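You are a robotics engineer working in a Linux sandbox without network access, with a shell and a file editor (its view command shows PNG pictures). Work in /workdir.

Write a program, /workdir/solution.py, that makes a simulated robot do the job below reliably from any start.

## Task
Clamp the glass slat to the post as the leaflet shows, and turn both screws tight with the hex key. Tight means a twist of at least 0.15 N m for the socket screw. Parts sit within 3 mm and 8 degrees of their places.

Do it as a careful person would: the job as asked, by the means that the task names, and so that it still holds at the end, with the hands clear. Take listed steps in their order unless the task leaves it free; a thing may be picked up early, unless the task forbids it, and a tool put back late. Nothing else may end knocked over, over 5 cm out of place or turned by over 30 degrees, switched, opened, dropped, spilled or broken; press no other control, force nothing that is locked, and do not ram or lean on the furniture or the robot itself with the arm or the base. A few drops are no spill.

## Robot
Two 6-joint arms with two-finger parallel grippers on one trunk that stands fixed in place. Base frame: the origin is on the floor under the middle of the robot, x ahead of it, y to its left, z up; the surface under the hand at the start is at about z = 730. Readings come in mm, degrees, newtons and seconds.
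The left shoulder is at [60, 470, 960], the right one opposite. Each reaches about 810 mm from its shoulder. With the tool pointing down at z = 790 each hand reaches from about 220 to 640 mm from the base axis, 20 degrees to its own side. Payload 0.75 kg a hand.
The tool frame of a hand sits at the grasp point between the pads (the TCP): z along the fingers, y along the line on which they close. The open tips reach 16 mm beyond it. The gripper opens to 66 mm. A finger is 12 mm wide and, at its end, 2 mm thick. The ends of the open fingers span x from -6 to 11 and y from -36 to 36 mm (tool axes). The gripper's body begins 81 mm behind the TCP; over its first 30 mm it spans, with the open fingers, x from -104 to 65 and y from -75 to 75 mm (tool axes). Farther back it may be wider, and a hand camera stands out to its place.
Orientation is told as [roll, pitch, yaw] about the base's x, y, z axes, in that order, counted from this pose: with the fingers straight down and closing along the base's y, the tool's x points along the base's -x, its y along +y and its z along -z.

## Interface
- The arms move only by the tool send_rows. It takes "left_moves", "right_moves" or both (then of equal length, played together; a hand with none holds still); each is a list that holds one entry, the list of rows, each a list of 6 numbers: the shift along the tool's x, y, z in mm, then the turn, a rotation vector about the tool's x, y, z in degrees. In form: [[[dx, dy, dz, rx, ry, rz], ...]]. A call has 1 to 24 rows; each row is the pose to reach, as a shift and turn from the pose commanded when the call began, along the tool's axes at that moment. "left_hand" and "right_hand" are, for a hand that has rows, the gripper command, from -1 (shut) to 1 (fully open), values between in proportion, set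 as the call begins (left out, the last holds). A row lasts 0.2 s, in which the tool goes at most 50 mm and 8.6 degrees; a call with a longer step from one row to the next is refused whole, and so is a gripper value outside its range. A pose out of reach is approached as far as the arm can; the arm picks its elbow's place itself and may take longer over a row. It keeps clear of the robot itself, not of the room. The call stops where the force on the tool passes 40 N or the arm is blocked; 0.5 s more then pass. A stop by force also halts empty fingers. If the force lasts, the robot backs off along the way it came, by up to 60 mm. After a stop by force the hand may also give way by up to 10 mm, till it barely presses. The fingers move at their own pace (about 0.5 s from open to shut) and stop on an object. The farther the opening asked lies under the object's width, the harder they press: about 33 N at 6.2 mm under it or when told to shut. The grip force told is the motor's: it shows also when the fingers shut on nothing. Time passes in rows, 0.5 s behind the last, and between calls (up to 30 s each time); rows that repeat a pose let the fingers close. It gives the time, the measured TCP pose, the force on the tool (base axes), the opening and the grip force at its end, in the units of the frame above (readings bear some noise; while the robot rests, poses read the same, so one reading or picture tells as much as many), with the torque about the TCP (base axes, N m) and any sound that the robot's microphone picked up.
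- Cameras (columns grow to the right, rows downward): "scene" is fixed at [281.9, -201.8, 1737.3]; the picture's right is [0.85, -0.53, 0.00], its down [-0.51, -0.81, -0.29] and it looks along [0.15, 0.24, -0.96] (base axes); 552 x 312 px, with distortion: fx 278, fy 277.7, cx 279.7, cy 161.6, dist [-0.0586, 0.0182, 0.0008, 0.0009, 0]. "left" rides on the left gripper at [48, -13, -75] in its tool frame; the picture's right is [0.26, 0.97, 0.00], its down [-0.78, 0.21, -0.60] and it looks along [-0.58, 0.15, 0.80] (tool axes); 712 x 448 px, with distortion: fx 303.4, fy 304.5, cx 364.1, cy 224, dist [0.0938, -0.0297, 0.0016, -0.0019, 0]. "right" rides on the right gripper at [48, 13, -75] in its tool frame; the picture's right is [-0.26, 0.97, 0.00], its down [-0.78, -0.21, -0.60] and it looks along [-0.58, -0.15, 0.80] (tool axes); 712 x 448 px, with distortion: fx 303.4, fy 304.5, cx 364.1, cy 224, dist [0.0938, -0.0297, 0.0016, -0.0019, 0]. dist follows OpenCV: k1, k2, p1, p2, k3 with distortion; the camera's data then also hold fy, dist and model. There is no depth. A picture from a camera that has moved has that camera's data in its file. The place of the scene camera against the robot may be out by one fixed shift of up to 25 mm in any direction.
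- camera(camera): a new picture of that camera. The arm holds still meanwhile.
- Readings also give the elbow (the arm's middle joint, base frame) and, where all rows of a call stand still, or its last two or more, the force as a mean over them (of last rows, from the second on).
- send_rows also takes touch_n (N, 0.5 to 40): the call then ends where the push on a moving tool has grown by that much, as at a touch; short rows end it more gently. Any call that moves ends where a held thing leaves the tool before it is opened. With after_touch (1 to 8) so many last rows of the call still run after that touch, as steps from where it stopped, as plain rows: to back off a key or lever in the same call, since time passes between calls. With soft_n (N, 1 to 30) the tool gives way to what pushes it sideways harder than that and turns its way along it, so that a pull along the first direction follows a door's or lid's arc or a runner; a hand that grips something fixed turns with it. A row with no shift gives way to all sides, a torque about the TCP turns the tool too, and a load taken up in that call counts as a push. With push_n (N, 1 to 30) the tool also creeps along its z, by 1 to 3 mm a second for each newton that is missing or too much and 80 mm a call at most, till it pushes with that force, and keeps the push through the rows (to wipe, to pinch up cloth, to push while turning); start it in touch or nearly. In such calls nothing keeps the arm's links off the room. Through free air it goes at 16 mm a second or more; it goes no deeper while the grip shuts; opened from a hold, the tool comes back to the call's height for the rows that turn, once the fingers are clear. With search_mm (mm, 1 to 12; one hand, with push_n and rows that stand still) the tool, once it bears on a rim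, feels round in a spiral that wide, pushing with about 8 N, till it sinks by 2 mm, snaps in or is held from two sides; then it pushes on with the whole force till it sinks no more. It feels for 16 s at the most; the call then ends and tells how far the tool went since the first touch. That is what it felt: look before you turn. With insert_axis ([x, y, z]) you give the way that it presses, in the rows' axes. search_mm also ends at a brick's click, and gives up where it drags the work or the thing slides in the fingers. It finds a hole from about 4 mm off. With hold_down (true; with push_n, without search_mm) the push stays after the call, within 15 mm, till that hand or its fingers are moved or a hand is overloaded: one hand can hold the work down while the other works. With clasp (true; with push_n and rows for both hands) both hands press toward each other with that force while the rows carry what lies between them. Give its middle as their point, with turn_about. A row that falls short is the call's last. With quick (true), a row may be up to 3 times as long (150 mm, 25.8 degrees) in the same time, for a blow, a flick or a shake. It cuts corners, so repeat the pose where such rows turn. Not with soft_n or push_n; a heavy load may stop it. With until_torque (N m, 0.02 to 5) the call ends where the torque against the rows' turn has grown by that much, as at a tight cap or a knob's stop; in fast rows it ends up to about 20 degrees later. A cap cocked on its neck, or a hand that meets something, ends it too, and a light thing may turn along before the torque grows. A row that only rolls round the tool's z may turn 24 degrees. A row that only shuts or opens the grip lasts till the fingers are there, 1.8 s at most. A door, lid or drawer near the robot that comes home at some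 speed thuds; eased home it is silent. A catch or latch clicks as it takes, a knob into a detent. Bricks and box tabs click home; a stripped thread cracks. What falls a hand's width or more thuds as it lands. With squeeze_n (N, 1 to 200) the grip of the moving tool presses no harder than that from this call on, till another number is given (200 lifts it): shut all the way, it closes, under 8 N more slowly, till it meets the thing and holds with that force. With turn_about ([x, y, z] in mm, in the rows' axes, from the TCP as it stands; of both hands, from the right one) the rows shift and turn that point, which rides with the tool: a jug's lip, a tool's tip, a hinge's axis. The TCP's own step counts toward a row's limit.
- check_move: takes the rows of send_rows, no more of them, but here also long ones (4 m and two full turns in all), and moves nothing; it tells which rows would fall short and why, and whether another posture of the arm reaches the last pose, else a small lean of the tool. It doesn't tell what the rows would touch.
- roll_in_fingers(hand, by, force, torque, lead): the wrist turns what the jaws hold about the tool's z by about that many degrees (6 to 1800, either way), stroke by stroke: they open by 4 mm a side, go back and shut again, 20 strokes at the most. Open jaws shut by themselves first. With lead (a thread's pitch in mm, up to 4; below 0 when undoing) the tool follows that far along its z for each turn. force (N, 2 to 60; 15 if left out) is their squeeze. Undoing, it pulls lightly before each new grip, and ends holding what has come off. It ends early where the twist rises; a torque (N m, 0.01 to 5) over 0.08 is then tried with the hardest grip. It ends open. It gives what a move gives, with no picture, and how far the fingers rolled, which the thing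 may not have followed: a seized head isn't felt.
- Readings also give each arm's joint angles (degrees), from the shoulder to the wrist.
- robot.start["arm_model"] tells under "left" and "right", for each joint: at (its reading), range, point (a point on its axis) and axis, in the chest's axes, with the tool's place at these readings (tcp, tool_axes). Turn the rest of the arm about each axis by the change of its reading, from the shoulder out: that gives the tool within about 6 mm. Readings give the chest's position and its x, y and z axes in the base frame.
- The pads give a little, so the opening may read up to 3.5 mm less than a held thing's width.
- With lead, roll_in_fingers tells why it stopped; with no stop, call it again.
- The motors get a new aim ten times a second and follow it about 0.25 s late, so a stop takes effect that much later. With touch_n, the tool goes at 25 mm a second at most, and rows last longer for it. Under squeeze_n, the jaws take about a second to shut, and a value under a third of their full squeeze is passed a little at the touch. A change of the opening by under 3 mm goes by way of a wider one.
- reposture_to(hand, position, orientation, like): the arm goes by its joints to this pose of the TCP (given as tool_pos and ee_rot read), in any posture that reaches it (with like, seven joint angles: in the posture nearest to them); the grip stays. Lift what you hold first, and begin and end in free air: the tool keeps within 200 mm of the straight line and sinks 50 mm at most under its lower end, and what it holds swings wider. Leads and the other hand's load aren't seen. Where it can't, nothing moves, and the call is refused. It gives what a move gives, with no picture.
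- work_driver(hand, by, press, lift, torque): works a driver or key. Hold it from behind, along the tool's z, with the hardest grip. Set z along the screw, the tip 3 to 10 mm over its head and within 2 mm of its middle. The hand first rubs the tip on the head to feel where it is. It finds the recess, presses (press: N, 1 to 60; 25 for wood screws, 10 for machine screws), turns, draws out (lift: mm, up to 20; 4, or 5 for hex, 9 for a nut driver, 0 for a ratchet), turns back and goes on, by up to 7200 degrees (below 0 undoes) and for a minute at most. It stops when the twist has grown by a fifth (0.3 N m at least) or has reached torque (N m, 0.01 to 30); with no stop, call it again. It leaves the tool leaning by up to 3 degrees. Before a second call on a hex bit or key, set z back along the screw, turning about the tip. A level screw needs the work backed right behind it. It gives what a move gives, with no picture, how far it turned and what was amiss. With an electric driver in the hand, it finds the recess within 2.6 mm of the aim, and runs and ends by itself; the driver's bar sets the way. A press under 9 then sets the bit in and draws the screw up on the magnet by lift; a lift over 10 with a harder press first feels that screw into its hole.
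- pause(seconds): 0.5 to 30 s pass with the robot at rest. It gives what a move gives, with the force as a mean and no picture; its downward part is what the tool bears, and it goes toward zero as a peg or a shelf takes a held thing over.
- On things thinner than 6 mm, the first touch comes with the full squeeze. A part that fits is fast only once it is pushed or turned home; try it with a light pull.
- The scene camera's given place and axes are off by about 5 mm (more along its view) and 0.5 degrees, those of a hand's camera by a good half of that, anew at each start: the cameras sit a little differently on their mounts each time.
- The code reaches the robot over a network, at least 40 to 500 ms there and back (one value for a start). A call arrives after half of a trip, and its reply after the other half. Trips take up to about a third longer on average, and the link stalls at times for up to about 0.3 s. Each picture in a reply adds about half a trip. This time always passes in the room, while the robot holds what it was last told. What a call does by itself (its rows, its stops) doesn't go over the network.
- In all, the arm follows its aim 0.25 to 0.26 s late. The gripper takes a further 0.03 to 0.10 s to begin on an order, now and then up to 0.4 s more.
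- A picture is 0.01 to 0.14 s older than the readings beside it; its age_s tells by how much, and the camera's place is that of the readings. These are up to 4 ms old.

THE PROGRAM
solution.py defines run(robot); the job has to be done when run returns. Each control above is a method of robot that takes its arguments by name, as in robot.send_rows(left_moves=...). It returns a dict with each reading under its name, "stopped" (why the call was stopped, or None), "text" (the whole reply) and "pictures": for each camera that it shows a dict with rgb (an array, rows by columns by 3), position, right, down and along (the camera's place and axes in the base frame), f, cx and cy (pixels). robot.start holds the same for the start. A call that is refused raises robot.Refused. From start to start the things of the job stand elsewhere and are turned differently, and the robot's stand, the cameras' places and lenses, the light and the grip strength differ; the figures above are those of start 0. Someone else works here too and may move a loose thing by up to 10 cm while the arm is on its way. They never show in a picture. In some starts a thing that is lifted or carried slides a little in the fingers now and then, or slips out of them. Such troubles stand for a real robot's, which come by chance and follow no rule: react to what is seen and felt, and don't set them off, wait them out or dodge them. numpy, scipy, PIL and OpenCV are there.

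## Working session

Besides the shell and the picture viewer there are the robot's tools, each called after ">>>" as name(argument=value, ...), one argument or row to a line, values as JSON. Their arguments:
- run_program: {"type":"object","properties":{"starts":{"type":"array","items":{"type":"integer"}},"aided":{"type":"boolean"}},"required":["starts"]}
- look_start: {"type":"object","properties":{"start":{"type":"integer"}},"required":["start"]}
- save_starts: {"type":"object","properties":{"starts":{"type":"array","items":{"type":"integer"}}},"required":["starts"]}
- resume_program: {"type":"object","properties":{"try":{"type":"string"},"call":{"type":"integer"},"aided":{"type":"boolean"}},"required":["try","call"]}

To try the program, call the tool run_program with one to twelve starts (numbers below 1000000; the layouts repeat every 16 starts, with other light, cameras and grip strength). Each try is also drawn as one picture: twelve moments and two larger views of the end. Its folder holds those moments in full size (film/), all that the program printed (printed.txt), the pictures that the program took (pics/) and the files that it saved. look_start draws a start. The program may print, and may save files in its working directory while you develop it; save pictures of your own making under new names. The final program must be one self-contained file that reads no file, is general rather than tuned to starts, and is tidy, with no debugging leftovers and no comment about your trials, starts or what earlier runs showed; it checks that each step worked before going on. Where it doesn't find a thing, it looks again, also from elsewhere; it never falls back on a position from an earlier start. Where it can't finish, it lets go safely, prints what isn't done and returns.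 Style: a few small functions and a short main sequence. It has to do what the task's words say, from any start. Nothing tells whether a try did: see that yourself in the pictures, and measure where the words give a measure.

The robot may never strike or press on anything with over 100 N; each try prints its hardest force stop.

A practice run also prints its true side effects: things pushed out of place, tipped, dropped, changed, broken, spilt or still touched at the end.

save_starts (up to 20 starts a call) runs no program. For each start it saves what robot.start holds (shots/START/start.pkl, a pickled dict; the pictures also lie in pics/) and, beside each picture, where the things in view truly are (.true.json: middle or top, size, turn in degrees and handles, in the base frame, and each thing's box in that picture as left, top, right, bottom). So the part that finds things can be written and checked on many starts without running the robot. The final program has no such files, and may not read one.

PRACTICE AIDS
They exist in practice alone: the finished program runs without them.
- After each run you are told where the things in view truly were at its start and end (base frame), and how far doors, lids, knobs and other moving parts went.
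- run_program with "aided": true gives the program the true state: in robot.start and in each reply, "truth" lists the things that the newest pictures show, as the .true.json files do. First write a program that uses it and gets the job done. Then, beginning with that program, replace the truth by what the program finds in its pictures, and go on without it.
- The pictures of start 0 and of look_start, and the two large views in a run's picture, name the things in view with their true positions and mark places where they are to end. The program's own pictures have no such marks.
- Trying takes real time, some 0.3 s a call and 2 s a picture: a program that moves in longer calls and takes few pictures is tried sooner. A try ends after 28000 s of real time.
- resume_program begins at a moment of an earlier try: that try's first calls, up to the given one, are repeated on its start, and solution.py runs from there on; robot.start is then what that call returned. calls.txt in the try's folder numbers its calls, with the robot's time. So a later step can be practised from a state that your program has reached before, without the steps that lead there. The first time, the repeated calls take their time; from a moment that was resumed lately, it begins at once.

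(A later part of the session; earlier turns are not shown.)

```bash
cd /workdir; ls; wc -l src/*.py; cat solution.py
```

```text
pics
runs
shots
solution.py
src
start0
tmp
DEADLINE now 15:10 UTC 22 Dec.
Lag model (deg): -a*lever/100 + (b + c*lever/100)*sign; a=[0,.3,.13,.68,.27,0] b=[.18,.11,.53,.16,.3,.24] c=[0,.22,0..]. Landing scatter 0.5 mm (vertical moves) to 1.3 mm. Force reading = contact + sign-of-motion friction (radial +-8 N), z is clean.
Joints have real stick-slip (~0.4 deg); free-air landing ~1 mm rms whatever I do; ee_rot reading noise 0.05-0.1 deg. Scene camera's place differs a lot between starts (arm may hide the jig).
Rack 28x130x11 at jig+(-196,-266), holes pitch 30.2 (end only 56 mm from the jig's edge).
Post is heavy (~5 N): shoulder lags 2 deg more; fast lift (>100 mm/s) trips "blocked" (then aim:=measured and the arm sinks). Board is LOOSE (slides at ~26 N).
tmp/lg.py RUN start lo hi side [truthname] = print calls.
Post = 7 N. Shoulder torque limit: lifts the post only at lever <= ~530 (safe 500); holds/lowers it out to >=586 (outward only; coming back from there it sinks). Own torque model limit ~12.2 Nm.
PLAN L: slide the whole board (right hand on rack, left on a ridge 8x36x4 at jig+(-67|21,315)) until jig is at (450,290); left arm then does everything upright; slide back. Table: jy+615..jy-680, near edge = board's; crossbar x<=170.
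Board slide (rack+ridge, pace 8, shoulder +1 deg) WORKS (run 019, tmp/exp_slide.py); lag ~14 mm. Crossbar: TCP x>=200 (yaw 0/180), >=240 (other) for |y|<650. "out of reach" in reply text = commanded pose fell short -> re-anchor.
   60 src/a_geometry.py
  264 src/b_vision.py
   88 src/c_shapes.py
  188 src/d_arm.py
   15 src/devtools.py
   87 src/e_bench.py
  177 src/f_things.py
  188 src/g_handle.py
   77 src/h_job.py
 1144 total
import sys,time; sys.path[:0]=['/workdir/tmp','/workdir/src']
from h_job import *
from logrobot import Log
def run(robot):
    robot=Log(robot); b=Bench(robot); mark('cal',b)
    for t in (b.stand,b.key,b.rack,b.post,*b.pins,*b.screws,b.glass,*b.pads,*b.covers): b.find(t)
    mark('found',b)
    goal=station(b); dbg('station',goal[:3,3]); slide_board(b,goal); mark('slid',b)
    persist(b,b.post,fit_part,b.jig,flat(45,0,18),11); mark('post',b)
    for pin,y in zip(b.pins,CLAMPS): persist(b,pin,fit_part,b.post,flat(-62,y,0),10)
    mark('pins',b)
    for t,y in zip(b.pads,CLAMPS): persist(b,t,fit_part,b.post,flat(-62,y,10),15)
    mark('pads',b)
    persist(b,b.glass,fit_part,b.post,flat(-76.5,0,16),9); mark('glass',b)
    for t,y in zip(b.covers,CLAMPS): persist(b,t,fit_part,b.post,flat(-33,y,20),0)
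    mark('covers',b)
    for t,y in zip(b.screws,CLAMPS): persist(b,t,fit_part,b.post,flat(-33,y,20),20)
    mark('screws',b); dbg('cpu',time.process_time())
```

```bash
cd /workdir; cat src/a_geometry.py src/b_vision.py src/c_shapes.py
```

```text
import copy

import cv2
import numpy as np
from scipy.spatial.transform import Rotation

from devtools import dbg, snap, mark  #DBG
cv2.setNumThreads(1)
X, Y, Z = np.eye(3)


# ---------------------------------------------------------------- poses (4 x 4, mm)

def turn(axis, degrees):
    return cv2.Rodrigues(np.radians(np.asarray(axis, float) * degrees))[0]


def pose(position=(0, 0, 0), rotation=np.eye(3)):
    T = np.eye(4)
    T[:3, :3], T[:3, 3] = rotation, position
    return T


def flat(x, y, z, yaw=0.0):
    return pose((x, y, z), turn(Z, yaw))


def inv(T):
    return pose(-T[:3, :3].T @ T[:3, 3], T[:3, :3].T)


def carry(T, points):
    return np.asarray(points, float) @ T[:3, :3].T + T[:3, 3]


def unit(v):
    return v / (np.linalg.norm(v, axis=-1, keepdims=True) + 1e-12)


def yaw_of(T):
    return np.degrees(np.arctan2(T[1, 0], T[0, 0]))


def tilt_of(T):
    return np.degrees(np.arccos(np.clip(T[2, 2], -1, 1)))


def wrap(degrees, period=360):
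    return (degrees + period / 2) % period - period / 2


def twist(T, goal):
    """Shift (mm) and turn (degrees, about T's origin, in base axes) that lead from T to goal."""
    spin = Rotation.from_matrix(goal[:3, :3] @ T[:3, :3].T).as_rotvec(degrees=True)
    return np.r_[goal[:3, 3] - T[:3, 3], spin]


def moved(T, by):
    by = np.r_[by, 0, 0, 0]
    return pose(T[:3, 3] + by[:3], turn(by[3:6], 1) @ T[:3, :3])
from a_geometry import *


# ---------------------------------------------------------------- shapes and their fit to a picture

class Shape:
    """Sample points on the edges of a rigid thing, and the blocks that hide what lies behind it."""

    def __init__(self, spacing=3.0):
        self.spacing, self.blocks = spacing, []
        self.edges = np.zeros((0, 14))          # point, tangent, two face normals, rounding, weight

    def add(self, points, tangents, face_a, face_b, rounding=0.0, weight=1.0):
        n = len(points)
        columns = [np.broadcast_to(np.asarray(v, float), (n, 3)) for v in (points, tangents, face_a, face_b)]
        self.edges = np.vstack([self.edges, np.hstack(columns + [np.full((n, 2), (rounding, weight))])])
        return self

    def line(self, a, b, face_a, face_b, rounding=0.0, weight=1.0, count=None):
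        a, b = np.array(a, float), np.array(b, float)
        count = count or max(2, round(np.linalg.norm(b - a) / self.spacing))
        points = a + (b - a) * ((np.arange(count) + 0.5) / count)[:, None]
        return self.add(points, unit(b - a), face_a, face_b, rounding, weight)

    def box(self, low, high, rounding=0.0, weight=1.0):
        self.blocks.append((np.add(low, 0.3 * rounding), np.subtract(high, 0.3 * rounding)))
        ends = np.array([low, high], float) + [[rounding], [-rounding]]
        for k in range(3):
            i, j = (k + 1) % 3, (k + 2) % 3
            for u in (0, 1):
                for v in (0, 1):
                    a = np.zeros(3)
                    a[i], a[j], a[k] = ends[u, i], ends[v, j], ends[0, k]
                    b = a + np.eye(3)[k] * (ends[1, k] - ends[0, k])
                    self.line(a, b, np.eye(3)[i] * (2 * u - 1), np.eye(3)[j] * (2 * v - 1), rounding, weight)
        return self

    def ring(self, centre, radius, face=Z, outer=False, weight=1.0, count=20):
        """The rim of a hole, or with outer the end of a rod."""
        angle = np.arange(count) * 2 * np.pi / count
        out = np.c_[np.cos(angle), np.sin(angle), np.zeros(count)]
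        return self.add(centre + radius * out, np.cross(Z, out), face, out if outer else face, 0, weight)

    def rod(self, x, y, low, high, radius, weight=1.0):
        for side in (radius, -radius):
            self.line((x, y, low), (x, y, high), (0, 0, 0), (0, 0, 0), side, weight)
        return self

    def done(self, *skin):
        """Finish the shape with some points that show its colour."""
        self.skin, self.points = np.array(skin, float), self.edges[:, :3]
        self.low, self.high = self.points.min(0), self.points.max(0)
        self.middle, self.radius = (self.low + self.high) / 2, np.linalg.norm(self.high - self.low) / 2
        return self

    def faint(self, where):
        """Count little on the edges whose points (x, y, z) pass the test."""
        self.edges[where(*self.edges[:, :3].T), 13] *= 0.15
        return self

    def gap(self, T, points):
        """How near the points come to the shape's footprint at T."""
        return (abs(carry(inv(T), points) - self.middle) - (self.high - self.low) / 2)[:, :2].max(1).min()

    def outline(self, eye):
        """Points and tangents of the edges as they show from eye, and their weights (0: hidden)."""
        point, tangent, face_a, face_b = (self.edges[:, i:i + 3] for i in (0, 3, 6, 9))
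        rounding, weight = self.edges[:, 12], self.edges[:, 13]
        view = unit(eye - point)
        a, b = (face_a * view).sum(1), (face_b * view).sum(1)
        rod = ~face_a.any(1)
        across, middle = unit(np.cross(tangent, view)), unit(face_a + face_b)
        across *= np.where((across * middle).sum(1) < 0, -1, 1)[:, None]
        crease = (a > 0) & (b > 0)
        point = point + rounding[:, None] * np.where(crease[:, None], middle, across)
        shown = rod | (np.maximum(a, b) > 0.05)
        return point, tangent, weight * shown * np.where(crease & (rounding > 0.8), 0.2, 1) * ~self.hides(eye, point)

    def hides(self, eye, points, margin=-0.25):
        hidden = np.zeros(len(points), bool)
        step = 1 / (eye - points + 1e-9)
        for low, high in self.blocks:
            a, b = (low - margin - points) * step, (high + margin - points) * step
            enter, leave = np.minimum(a, b).max(1), np.maximum(a, b).min(1)
            hidden |= (enter < leave) & (leave > 0) & (enter < 1)
        return hidden


class View:
    """A picture, the pose of its camera, and which pixels show the room rather than the fingers."""

    def __init__(self, picture, camera=None):
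        self.rgb = np.asarray(picture["rgb"], np.float32)
        self.focal = np.array([picture["f"], picture.get("fy", picture["f"])])
        self.centre = np.array([picture["cx"], picture["cy"]])
        self.dist = np.array(picture.get("dist", np.zeros(5)), float)
        axes = np.array([picture["right"], picture["down"], picture["along"]], float).T
        self.camera = pose(picture["position"], Rotation.from_matrix(axes).as_matrix()) if camera is None else camera
        self.free = np.ones(self.rgb.shape[:2], np.uint8)
        self.tone = cv2.GaussianBlur(60 * np.log(self.rgb + 25), (0, 0), 0.7)

    def tint(self, colour):
        return colour(*np.moveaxis(self.rgb + 8, -1, 0)) & (self.free > 0)

    def only(self, mask):
        """The same view with no edges but those of the mask."""
        view = copy.copy(self)
        view.tone = cv2.GaussianBlur(np.float32(mask) * 60, (0, 0), 1.5)[..., None].repeat(2, 2)
        return view

    def project(self, points):
        p = carry(inv(self.camera), points)
        xy = np.clip(p[..., :2] / np.maximum(p[..., 2:], 1), -1.7, 1.7)
        x, y = xy[..., 0], xy[..., 1]
        k1, k2, p1, p2, k3 = self.dist
        r = x * x + y * y
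        gain = 1 + r * (k1 + r * (k2 + r * k3))
        bent = np.stack([x * gain + 2 * p1 * x * y + p2 * (r + 2 * x * x),
                         y * gain + p1 * (r + 2 * y * y) + 2 * p2 * x * y], -1)
        return np.where((r < 2.5)[..., None] & (p[..., 2:] > 1), bent * self.focal + self.centre, -99)

    def rays(self, pixels):
        seen = (np.asarray(pixels, float).reshape(-1, 1, 2) - self.centre) / self.focal
        xy = cv2.undistortPoints(seen, np.eye(3), self.dist).reshape(-1, 2)
        return unit(np.c_[xy, np.ones(len(xy))] @ self.camera[:3, :3].T)

    def on_plane(self, pixels, z):
        eye, rays = self.camera[:3, 3], self.rays(pixels)
        return eye + rays * ((z - eye[2]) / np.minimum(rays[:, 2:], -0.05))

    def sample(self, image, pixels, mode=cv2.INTER_LINEAR):
        grid = np.asarray(pixels, np.float32)
        found = cv2.remap(image, grid.reshape(len(grid), -1, 2), None, mode)
        return found.reshape(grid.shape[:-1] + image.shape[2:])

    def shows(self, pixels, border=4):
        inside = ((pixels > border) & (pixels < np.array(self.free.shape[::-1]) - 1 - border)).all(-1)
        return inside & (self.sample(self.free, pixels, cv2.INTER_NEAREST) > 0)

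    def edges_of(self, shape, T, others=(), through=False):
        """The shape's visible edge points in the room, their pixels, normals in the picture and weights."""
        eye = self.camera[:3, 3]
        points, tangents, weight = shape.outline(carry(inv(T), eye))
        points, tangents = carry(T, points), tangents @ T[:3, :3].T
        pixels = self.project(points)
        along = self.project(points + 0.5 * tangents) - pixels
        keep = (weight > 0) & (self.shows(pixels) | through & (pixels[:, 0] != -99)) & (np.linalg.norm(along, axis=1) > 0.08)
        for other, place in others:
            keep &= ~other.hides(carry(inv(place), eye), carry(inv(place), points), 0.3)
        self.kept = keep
        return points[keep], pixels[keep], unit(along[keep]) @ [[0, 1], [-1, 0]], weight[keep]

    def steps(self, pixels, normals, reach):
        """Offsets along the normals, and how sharply the picture changes across each (0 to 1)."""
        offsets = np.arange(-reach - 1, reach + 1.01, 0.5)
        line = pixels[:, None] + offsets[:, None] * normals[:, None]
        side = normals[:, None] @ [[0, 1.5], [-1.5, 0]]
        tone = sum(self.sample(self.tone, line + k * side) for k in (-1, 0, 1)) / 3
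        change = np.sqrt(((tone[:, 2:] - tone[:, :-2]) ** 2).mean(2))
        return offsets[1:-1], change * self.shows(line[:, 1:-1], 2)

    def match(self, pixels, normals, reach):
        """For each edge point, the offset to the likeliest edge of the picture, and its strength."""
        offsets, change = self.steps(pixels, normals, reach)
        left, mid, right = change[:, :-2], change[:, 1:-1], change[:, 2:]
        peak = (mid >= left) & (mid > right) & (left > 0) & (right > 0)
        strength = peak * mid ** 2 / (mid ** 2 + 6)
        best = (strength * mid ** 0.3 * np.exp(-(offsets[1:-1] / reach) ** 2)).argmax(1)
        at = np.arange(len(best)), best
        bend = np.minimum(left[at] - 2 * mid[at] + right[at], -1e-6)
        return offsets[1:-1][best] + np.clip(0.25 * (left[at] - right[at]) / bend, -0.3, 0.3), strength[at]

    def slopes(self, points, normals, origin):
        """How far each edge point moves along its normal per mm and per degree of a twist about origin."""
        here = self.project(points)
        shift = np.stack([((self.project(points + 0.1 * e) - here) * normals).sum(1) for e in (X, Y, Z)], 1) * 10
        return np.c_[shift, np.radians(np.cross(points - origin, shift))]

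    def fit(self, shape, guess, spread, others=(), reaches=(8, 6, 4, 3, 2, 2), start=None):
        """The pose near guess (spread: its covariance) that lays the shape on the picture's edges, and the
        share of its visible edges that are found."""
        prior = np.linalg.inv(spread + 1e-6 * np.eye(6))
        T = guess if start is None else start
        for reach in reaches:
            points, pixels, normals, weight = self.edges_of(shape, T, others)
            if len(points) < 8:
                return guess, 0.0
            offset, strength = self.match(pixels, normals, reach)
            slope, step = self.slopes(points, normals, T[:3, 3]), np.zeros(6)
            for scale in (0.6, 0.4, 0.25):
                trust = weight * strength / (1 + ((offset - slope @ step) / (scale * reach)) ** 2) ** 2 * 2 / reach
                step = np.linalg.solve(slope.T @ (trust[:, None] * slope) + prior,
                                       slope.T @ (trust * offset) + prior @ twist(T, guess))
            T = moved(T, step)
        hit = strength * (abs(offset - slope @ step) < 1.2)
        return T, (weight * hit).sum() / (weight.sum() + 3)

    def best_fit(self, shape, guess, spread, starts, others=()):
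        return max((self.fit(shape, guess, spread, others, start=start) for start in starts), key=lambda fit: fit[1])

    def sweep(self, shape, T, others=(), reach=30):
        """T shifted across the view to where its outline best meets the picture's edges."""
        points, pixels, normals, weight = self.edges_of(shape, T, others)
        if len(points) < 8:
            return T
        offsets, change = self.steps(pixels, normals, 1.5 * reach)
        change = cv2.GaussianBlur(change ** 2 / (change ** 2 + 12), (0, 0), sigmaX=2.5, sigmaY=0.01)
        axis = np.arange(-reach, reach + 1, 1.5)
        shifts = np.stack(np.meshgrid(axis, axis), -1).reshape(-1, 2)
        column = np.clip(np.rint((shifts @ normals.T - offsets[0]) * 2).astype(int), 0, len(offsets) - 1)
        score = change[np.arange(len(points)), column] @ weight * (1 - 0.1 * (shifts ** 2).sum(1) / reach ** 2)
        middle = np.median(pixels, 0)
        a, b = self.rays([middle, middle + shifts[score.argmax()]])
        return moved(T, (b - a) * np.median(np.linalg.norm(points - self.camera[:3, 3], axis=1)))

    def creases(self, grain):
        """How plain an edge is near each cell of grain pixels, for eight directions of its normal."""
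        dx, dy = (cv2.Sobel(self.tone, cv2.CV_32F, *order, scale=1 / 8) for order in ((1, 0), (0, 1)))
        xx, yy, xy = (dx * dx).mean(2), (dy * dy).mean(2), (dx * dy).mean(2)
        angle, plain = np.arctan2(2 * xy, xx - yy) / 2, self.free * (xx + yy) / (xx + yy + 6)
        plain[[0, -1]] = plain[:, [0, -1]] = 0
        maps = [cv2.dilate(plain * np.cos(angle - k * np.pi / 8) ** 8, np.ones((grain + 1, grain + 1))) for k in range(8)]
        return np.array([cv2.blur(np.float32(one), (grain + 1, grain + 1))[::grain, ::grain] for one in maps])

    def scan(self, shape, rests, middle, reach, tint):
        """Rough poses of a shape that lies in one of the rests within reach of middle, the likeliest first."""
        grain = int(np.clip(shape.radius / 12, 2, 6))
        creases, tint, found = self.creases(grain), cv2.blur(np.float32(tint), (3, 3))[::grain, ::grain], []
        offsets = square(5 * grain + 15, 1.3 * grain)

        def cells(points):
            at = np.rint(self.project(points + offsets[:, None]) / grain).astype(int)
            return np.clip(at[..., 1], 0, len(tint) - 1), np.clip(at[..., 0], 0, tint.shape[1] - 1)

        for spot in square(reach, 10 * grain + 30) + (*middle[:2], 0):
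            origin = spot + (0, 0, rests[0][2, 3])
            if np.linalg.norm(origin - self.camera[:3, 3]) > 480 or (abs(self.project(origin) - self.centre) > self.centre + 30).any():
                continue
            for rest in rests:
                T = moved(rest, spot)
                points, _, normals, weight = self.edges_of(shape, T, through=True)
                if len(points) > 8:
                    points, normals, weight = (v[::1 + len(v) // 70] for v in (points, normals, weight))
                    bins = np.rint(np.arctan2(normals[:, 1], normals[:, 0]) * 8 / np.pi).astype(int) % 8
                    score = creases[(bins, *cells(points))] @ weight / weight.sum()
                    score *= 0.2 + tint[cells(carry(T, shape.skin))].mean(1)
                    found.append((score.max(), moved(T, offsets[score.argmax()])))
        return [T for _, T in sorted(found, key=lambda one: -one[0])]


def square(half, step):
    axis = np.arange(-(half // step), half // step + 1) * step
    return np.stack(np.meshgrid(axis, axis, 0.0), -1).reshape(-1, 3)


def spread(*sigmas):
    return np.diag(np.square(np.array(sigmas, float)))


def swing(T, pivot, shift, degrees):
    """The covariance of T that comes of a shift, and of a turn about pivot."""
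    lever = np.eye(6)
    lever[:3, 3:] = np.radians(np.cross(np.eye(3), T[:3, 3] - pivot)).T
    return lever @ spread(*[shift] * 3, *[degrees] * 3) @ lever.T
from b_vision import *

# ---------------------------------------------------------------- the things (x away from the robot as assembled)

BOARD = 742.0
CLAMPS = (-62, 62)


def jig_shape():
    shape = Shape(6).box((-85, -145, 0), (85, 145, 18), 2.2)
    shape.spacing = 4
    for side in (-1, 1):
        for x0, x1, y0, y1, top in ((-57.5, -44.5, 47.6, 76.5, 34), (10.4, 24.5, 92, 112, 29),
                                    (65.5, 79.6, 92, 112, 29), (31, 59, 115.7, 131.6, 29)):
            shape.box((x0, min(side * y0, side * y1), 18), (x1, max(side * y0, side * y1), top), weight=0.6)
    return shape


def post_shape():
    shape = Shape(5).box((-20, -115, 0), (20, 115, 40), 1.9)
    shape.spacing = 3
    for y in CLAMPS:
        shape.box((-45.9, y - 21.9, 0), (-20, y + 21.9, 20), 0.3).box((-77.9, y - 21.9, 0), (-46, y + 21.9, 10), 0.3)
        shape.ring((-33, y, 20), 4.2).ring((-62, y, 10), 4.4)
    return shape


def finger_shape(width):
    shape = Shape()
    for side in (-1, 1):
        y = side * width / 2
        shape.line((8.5, y, 15.2), (-1.2, y, 15.2), X, X, count=8, weight=2)
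        shape.line((-1.2, y, 15.2), (-19.2, y + side * 4.96, -35), X, X, count=25)
        shape.line((8.5, y + side * 2.3, 15.2), (16.1, y + side * 18.1, -22), X, X, count=25)
    return shape


FINGER_HULLS = [np.array(corners, float) for corners in (
    [(8.5, 0, 15.2), (8.5, 2.3, 15.2), (-1.2, 0, 15.2), (-1.2, 2.3, 15.2), (-19.2, 5, -35), (-27, 7, -57),
     (20, 25, -40), (20, 7, -40), (10, 8, -57)],
    [(22, 6, -42), (22, 27, -42), (25, 6, -50), (25, 27, -50), (25, 6, -58), (25, 27, -58), (20, 6, -64),
     (20, 27, -64), (20, 7, -38), (20, 27, -38), (0, 8, -60)])]
JIG = jig_shape().done((0, 0, 18))
POST = post_shape().done((0, -90, 40), (0, 0, 40), (0, 90, 40), (-60, -50, 10), (-60, 50, 10))
PLATE = Shape(6).box((-85, -145, 0), (85, 145, 18), 2.2)
COVER = (Shape(2.5).box((-13, -22, 0), (12, 22, 20), 0.3).box((-45, -22, 9.7), (-13, 22, 20), 0.3)
         .box((-44, -20, 4.3), (-14, 20, 9.7), weight=0.7).ring((0, 0, 20), 4.45, weight=2)
         .faint(lambda x, y, z: (abs(x + 13) < 0.5) & (z > 9.5)).done((0, -14, 20), (0, 14, 20), (-30, -12, 20), (-30, 12, 20)))
PAD = (Shape(2.5).box((-15, -20, 0), (15, 20, 6)).ring((0, 0, 6), 4.7)
       .done((-9, -13, 6), (9, -13, 6), (-9, 13, 6), (9, 13, 6)))
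GLASS = (Shape(4).box((-29, -105, 0), (29, 105, 8)).ring((14.5, -62, 8), 5, weight=2).ring((14.5, 62, 8), 5, weight=2)
         .done(*[(x, y, 8) for x in (-20, 20) for y in (-95, -30, 30, 95)]))
PIN = (Shape(1.5).rod(0, 0, 1.2, 23.8, 3.9).ring((0, 0, 25), 2.85, outer=True, count=12).ring((0, 0, 1), 3.9, -Z, True)
       .done(*[(0, 0, z) for z in (4, 10, 16, 22)]))
SCREW = (Shape(1.5).rod(0, 0, 1, 26, 3.9).rod(0, 0, 26, 34, 6.4).ring((0, 0, 34), 6.3, outer=True)
         .ring((0, 0, 0.8), 3.8, -Z, True).done((0, 0, 4), (0, 0, 12), (0, 0, 20), (3, 3, 30), (-3, -3, 30)))
SCREW.blocks.append((np.array([-5.6, -5.6, 26.3]), np.array([5.6, 5.6, 33.7])))
KEY = Shape(2.5).box((-9, -38, 90), (9, 38, 108), 4).rod(0, 0, 0, 90, 3.2).done((0, -28, 99), (0, 0, 99), (0, 28, 99))
STAND = Shape(3).box((-18, -18, 0), (18, 18, 45)).done((-10, -10, 45), (10, 10, 45), (0, 0, 20))
RIDGE = Shape(2).box((-3.9, -17.8, 0), (3.9, 17.8, 4)).done((0, -10, 4), (0, 0, 4), (0, 10, 4))
RACK = Shape(4).box((-14, -65, 0), (14, 65, 11))
for hole in (-45.3, -15.1, 15.1, 45.3):
    RACK.ring((0, hole, 11), 4.2, count=12)
RACK.done((0, -58, 11), (0, -30, 11), (0, 0, 11), (0, 30, 11), (0, 58, 11))


def is_orange(red, green, blue):
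    return (red > 1.85 * green) & (red > 2 * blue)


def is_yellow(red, green, blue):
    return (green > 1.65 * blue) & (green > 0.66 * red)


def is_wood(red, green, blue):
    return (red > 1.4 * blue) & (red < 1.7 * green)


def is_green(red, green, blue):
    return green > 1.12 * red


def is_dark(red, green, blue):
    return (np.maximum(red, green) < 80) & (red < 1.4 * blue)


def is_grey(red, green, blue):
    return (red < 1.5 * blue) & (green < 1.15 * red)
```

```bash
cd /workdir; cat src/d_arm.py src/e_bench.py
```

```text
from c_shapes import *

# ---------------------------------------------------------------- an arm (joint angles in degrees)

UPPER, FORE, HAND, BEND = 305.85, 300.0, 199.7, 11.227
DOWN = np.diag([-1.0, 1, -1])
TIP = np.array([2.0, 0, 15.2])                              # between the ends of the fingers, in tool axes
SAG = np.array([0, 0.3, 0.13, 0.68, 0.27, 0]) / 100         # per mm that the hand's weight acts beside a joint
PLAY = np.array([0.18, 0.11, 0.53, 0.16, 0.3, 0.24])        # by which a joint trails its aim
GIVE = np.array([0, 0.057, 0.05, 0.1, 0.1, 0]) / 100        # the same for each newton of a load
SHOULDER = np.eye(6)[1]


class Trouble(Exception):
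    """The job cannot go on."""


class Mishap(Trouble):
    """A step went wrong in a way that a fresh try may mend."""


def chain(q):
    """The tool's pose from the shoulder, the joints' axes, and a point on each."""
    base = turn(Z, q[0])
    elbow = base @ turn(Y, q[1] + BEND) @ (0, 0, UPPER)
    fore = base @ turn(Y, q[1] + q[2] - 90)
    wrist = elbow + FORE * fore[:, 0]
    hand = fore @ turn(X, q[3]) @ turn(Y, q[4])
    tool = pose(wrist + HAND * hand[:, 0], hand @ turn(X, q[5]) @ turn(Y, 90))
    axes = np.array([Z, base[:, 1], base[:, 1], fore[:, 0], hand[:, 1], hand[:, 0]])
    return tool, axes, np.array([0 * Z, 0 * Z, elbow, wrist, wrist, wrist])


def joints(T, reach=604.0):
    x, y, z = wrist = T[:3, 3] - HAND * T[:3, 2]
    span = min(np.linalg.norm(wrist), reach)
    base = np.degrees(np.arctan2(y, x))
    rise = np.arctan2(np.hypot(x, y), z) - np.arccos((UPPER ** 2 + span ** 2 - FORE ** 2) / (2 * UPPER * span))
    fold = np.arccos((span ** 2 - UPPER ** 2 - FORE ** 2) / (2 * UPPER * FORE))
    hand = (turn(Z, base) @ turn(Y, np.degrees(rise + fold) - 90)).T @ T[:3, :3] @ turn(Y, -90)
    wrist_angles = (np.arctan2(hand[1, 0], -hand[2, 0]), np.arccos(np.clip(hand[0, 0], -1, 1)),
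                    np.arctan2(hand[0, 1], hand[0, 2]))
    return np.r_[base, np.degrees(rise) - BEND, np.degrees(fold) + BEND, np.degrees(wrist_angles)]


def sag_and_play(q, load):
    tool, axes, points = chain(q)
    lever, reach = ((axes * np.cross(carry(tool, (0, 0, z)) - points, -Z)).sum(1) for z in (-90, 10))
    return SAG * lever + GIVE * load * reach, PLAY + SHOULDER * 0.0022 * abs(lever) + 0.13 * GIVE * load * abs(reach)


def hand_at(point, yaw, lean=0.0, spot=TIP):
    """The tool pose with its spot at point; at yaw 0 it closes along y and leans its fingers toward +x."""
    rotation = turn(Z, yaw) @ turn(Y, -lean) @ DOWN
    return pose(np.asarray(point) - rotation @ spot, rotation)


class Arm:
    def __init__(self, robot, side):
        self.robot, self.side, self.sign = robot, side, 1 if side == "left" else -1
        self.shoulder = np.array([60.0, 470 * self.sign, 960])
        self.error = np.zeros(9)                            # joint offsets and a shift: from readings to the room
        self.heading = np.zeros(6)                          # the way each joint last went, -1 to 1
        self.load, self.busy = 0.0, False                   # the weight in the hand (N), and whether it holds on
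        self.read(robot.start)
        self.anchor()
        mount = pose((48, -13 * self.sign, -75), turn(Z, -90 - 14.84 * self.sign) @ turn(X, 36.62) @ turn(Z, 180))
        view, fingers = View(robot.start["pictures"][side], mount), finger_shape(self.width)
        starts = [view.sweep(fingers, pose(depth * mount[:3, 2])) for depth in range(-9, 10, 3)]
        self.mount = inv(view.best_fit(fingers, pose(), spread(3, 3, 3, 0.3, 0.3, 0.3), starts)[0]) @ mount

    def read(self, reply):
        rotation = Rotation.from_euler("xyz", reply[self.side + "_ee_rot"], degrees=True).as_matrix() @ DOWN
        self.q = joints(pose(reply[self.side + "_tool_pos"] - self.shoulder, rotation))
        self.width, self.reply = reply[self.side + "_width"], reply

    def anchor(self):
        """Reckon the motors' aim anew from where the arm stands."""
        sag, play = sag_and_play(self.q, self.load)
        self.aim = self.q - sag + play * self.heading

    def place(self, q):
        return moved(chain(q + self.error[:6])[0], self.shoulder + self.error[6:])

    def solve(self, T):
        return joints(moved(T, -self.shoulder - self.error[6:]), 597) - self.error[:6]

    @property
    def tool(self):
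        return self.place(self.q)

    def strain(self, T):
        """Above 0 where the pose is out of reach, and the lower the more at ease the arm is there."""
        q = self.solve(T)
        span = np.linalg.norm(T[:3, 3] - HAND * T[:3, 2] - self.shoulder - self.error[6:])
        palm = carry(chain(q)[0], (0, 0, -90)) + self.shoulder
        trunk = min(222 + 28 * min(1, 1.5 * abs(T[0, 1])) - palm[0], 680 - abs(palm[1]))
        return max(span - 592, 230 - span, trunk, 2 * (abs(q[5]) - 163), 2 * (18 - q[4]), 2 * (q[4] - 118), abs(q[3]) - 85)

    def route(self, *goals, pace=45.0):
        """The motors' aims that take the tool through the goals on straight lines."""
        q, aims = self.q, []
        for goal in goals:
            first, last, start = q, self.solve(goal), self.place(q)
            way = twist(start, goal)[:3]
            count = int(max(np.linalg.norm(way) / pace, np.linalg.norm(last - first) / 9)) + 1
            for share in np.arange(1, count + 1) / count:
                before = q
                q = self.solve(pose(start[:3, 3] + share * way, self.place(first + share * (last - first))[:3, :3]))
                self.heading = np.clip(self.heading + (q - before) / 0.2, -1, 1)
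                sag, play = sag_and_play(q, self.load)
                aims.append(q - sag + play * self.heading)
        return aims

    def send(self, aims=(), opening=None, **options):
        drive({self: list(aims) or [self.aim]}, {self: opening}, **options)

    def move(self, *goals, pace=45.0, opening=None):
        self.send(self.route(*goals, pace=pace), opening)
        self.anchor()

    def shift(self, change, rows=4):
        """Turn the joints evenly by a small change, their play taken up on the way."""
        heading = np.clip(self.heading + change / 0.12, -1, 1)
        change = change + 0.8 * sag_and_play(self.q, self.load)[1] * (heading - self.heading)
        self.heading = heading
        self.send([self.aim + change * (row + 1) / rows for row in range(rows)])

    def slopes(self, q, point):
        """The twist of the tool about a point in the room for a degree of each joint."""
        _, axes, points = chain(q + self.error[:6])
        return np.c_[np.radians(np.cross(axes, point - self.shoulder - self.error[6:] - points)), axes].T

    def miss(self, goal, spot=TIP):
        return twist(self.tool @ pose(spot), goal @ pose(spot))

    def correction(self, goal, spot, leeway):
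        """The small joint change that best brings the tool to goal, reversing as few joints as it can."""
        slopes, miss = self.slopes(self.q, carry(self.tool, spot)) / leeway[:, None], self.miss(goal, spot) / leeway
        cost = np.full(6, 0.3)
        for _ in range(3):
            change = np.linalg.solve(slopes.T @ slopes + np.diag(cost), slopes.T @ miss)
            cost = 0.2 + sag_and_play(self.q, self.load)[1] * (1.3 - self.heading * np.sign(change)) / (abs(change) + 0.03)
        return change

    def grip(self, opening, **options):
        self.send([self.aim] * 3, opening, **options)

    def look(self):
        """A view from the hand's camera, with the fingers marked as hiding the room."""
        view = View(self.robot.camera(camera=self.side)["pictures"][self.side], self.mount)
        for side in (-1, 1):
            for hull in FINGER_HULLS:
                corners = carry(inv(self.mount), (hull + (0, self.width / 2, 0)) * (1, side, 1))
                xy = corners[:, :2] / corners[:, 2:]
                pixels = xy * (1 + 0.07 * np.minimum((xy ** 2).sum(1, keepdims=True), 1)) * view.focal + view.centre
                cv2.fillConvexPoly(view.free, cv2.convexHull(np.int32(pixels.round())), 0)
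        view.free = cv2.erode(view.free, np.ones((5, 5), np.uint8))
        view.camera = self.tool @ self.mount
        return view


def drive(routes, openings=None, **options):
    """Play the routes of one or both arms together, in rows as short as the robot asks for."""
    count = max(map(len, routes.values()))
    paths = {arm: [arm.aim, *aims, *[aims[-1]] * (count - len(aims))] for arm, aims in routes.items()}
    rows = []
    for i in range(count):
        steps = [twist(chain(path[i])[0], chain(path[i + 1])[0]) for path in paths.values()]
        parts = int(max(max(np.linalg.norm(step[:3]) / 48, np.linalg.norm(step[3:]) / 8.2) for step in steps)) + 1
        rows += [{arm: path[i] + (path[i + 1] - path[i]) * (k + 1) / parts for arm, path in paths.items()}
                 for k in range(parts)]
    for first in range(0, len(rows), 24):
        batch, call = rows[first:first + 24], dict(options)
        for arm in routes:
            start = inv(chain(arm.aim)[0])
            call[arm.side + "_moves"] = [[twist(pose(), start @ chain(row[arm])[0]).tolist() for row in batch]]
            if (openings or {}).get(arm) is not None:
                call[arm.side + "_hand"] = float(np.clip(openings[arm] / 33 - 1, -1, 1))
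        reply = arm.robot.send_rows(**call)
        stop = reply["stopped"] or ("out of reach" in reply["text"] and "a pose was out of reach")
        for arm in routes:
            arm.aim = batch[-1][arm]
            arm.read(reply)
            if stop:
                arm.anchor()
        if stop:
            raise Mishap(stop)
from d_arm import *

# ---------------------------------------------------------------- finding the jig, and gauging the arms by it


def parking(arm):
    return hand_at((330, 480 * arm.sign, 990), -20 * arm.sign)


def vantage(arm, point, distance, yaw, lean=0.0):
    """A pose within reach from which the hand's camera has the point just short of the fingertips."""
    for more in range(0, 60, 5):
        T = hand_at(point, yaw, lean + more, arm.mount[:3, 3] + distance * unit(np.array([-0.33, 0.09 * arm.sign, 1])))
        if arm.strain(T) < 0:
            return T
    return None


def rough_jig(view):
    """Where the jig's plate covers the most orange and the least of anything else that is lit; or None."""
    votes = np.where(view.tint(is_orange), 1.0, -0.5 * (view.rgb.max(2) > 90) * view.free).astype(np.float32)
    best, grid = (1500, None), square(440, 4)
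    for yaw in range(-20, 21, 2):
        points = carry(flat(500, 0, BOARD + 18, yaw), grid)
        plan = view.sample(votes, view.project(points).reshape(221, 221, 2))
        score = cv2.boxFilter(plan, -1, (43, 73), normalize=False)
        best = max(best, (score.max() * 3, flat(*points[score.argmax(), :2], BOARD, yaw)), key=lambda one: one[0])
    return best[1]


def sight_jig(view, guess, shift, degrees, others=()):
    """The jig's pose as the view has it, starting from the outline of its orange plate."""
    doubt, plate = swing(guess, view.camera[:3, 3], shift, degrees), view.only(view.tint(is_orange))
    rough, _ = plate.fit(PLATE, guess, doubt, others, (30, 20, 14, 9), plate.sweep(PLATE, guess, others, 60))
    return view.best_fit(JIG, guess, doubt, (rough, guess), others)


def gauge(mounts, rough, sights):
    """Set the arms' errors and the cameras' tilts so that all sights (arm, joints, jig from the camera) agree."""
    usual = np.r_[[0.6, 0.4, 0.5, 2.5, 2.5, 2.5, 4, 4, 4, 0.25, 0.25, 0.15] * 2, 30, 30, 3]
    values, arms = np.zeros(27), list(mounts)
    for turn_number in range(8):
        for arm, own in zip(arms, values[:24].reshape(2, 12)):
            arm.error, arm.mount = own[:9], pose(TIP, turn(own[9:], 1)) @ pose(-TIP) @ mounts[arm]
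        jig = moved(rough, (*values[24:26], 0, 0, 0, values[26]))
        slopes, misses = [np.diag(1 / usual)], [-values / usual]
        for arm, q, seen in sights:
            tool, slope, first = arm.place(q), np.zeros((6, 27)), 12 * arms.index(arm)
            tilts = np.c_[np.radians(np.cross(tool[:3, :3].T, jig[:3, 3] - carry(tool, TIP))), tool[:3, :3].T].T
            slope[:, first:first + 12] = np.c_[arm.slopes(q, jig[:3, 3]), np.eye(6)[:, :3], tilts]
            slope[:, 24:] = -np.eye(6)[:, [0, 1, 5]]
            miss, noise = twist(tool @ arm.mount @ seen, jig), np.repeat([0.3, 0.1], 3)
            noise = noise * (1 + (turn_number > 2) * (miss / noise / 2) ** 2) ** 0.25
            slopes.append(slope / noise[:, None])
            misses.append(miss / noise)
        values = values + np.linalg.lstsq(np.vstack(slopes), np.concatenate(misses), rcond=None)[0]
    return jig


def calibrate(robot, arms):
    """Let each hand look at the jig from several sides; give the jig's pose."""
    drive({arm: arm.route(moved(arm.tool, (0, 0, max(0, 1000 - arm.tool[2, 3]))), parking(arm)) for arm in arms})
    jig = rough_jig(View(robot.camera(camera="scene")["pictures"]["scene"]))
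    if jig is None:
        raise Trouble("the jig is not to be seen")
    mounts, sights = {arm: arm.mount for arm in arms}, []
    for arm in arms:
        known = 0
        for yaw, lean, distance in ((10, 10, 330), (45, 0, 290), (85, 5, 300), (55, 25, 260), (-20, 15, 280),
                                    (25, -10, 250), (70, 15, 330), (0, 25, 300), (35, 10, 350)):
            stand = vantage(arm, carry(jig, (-20, 30 * arm.sign, 18)), distance, -yaw * arm.sign, lean)
            if stand is None or known >= 6:
                continue
            arm.move(stand)
            view = arm.look()
            seen, found = sight_jig(view, jig, *((5, 1.5) if known else (10, 4)))
            if found < 0.62 and not sights and rough_jig(view) is not None:
                jig = rough_jig(view)
                seen, found = sight_jig(view, jig, 10, 4)
            dbg(arm.side, found, twist(jig, seen))  #DBG
            if found > 0.62:
                sights.append((arm, arm.q, inv(view.camera) @ seen))
                jig, known = gauge(mounts, jig, sights), known + 1
        if known < 4:
            raise Trouble(f"the {arm.side} camera cannot make out the jig")
        arm.move(parking(arm))
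    return jig
```

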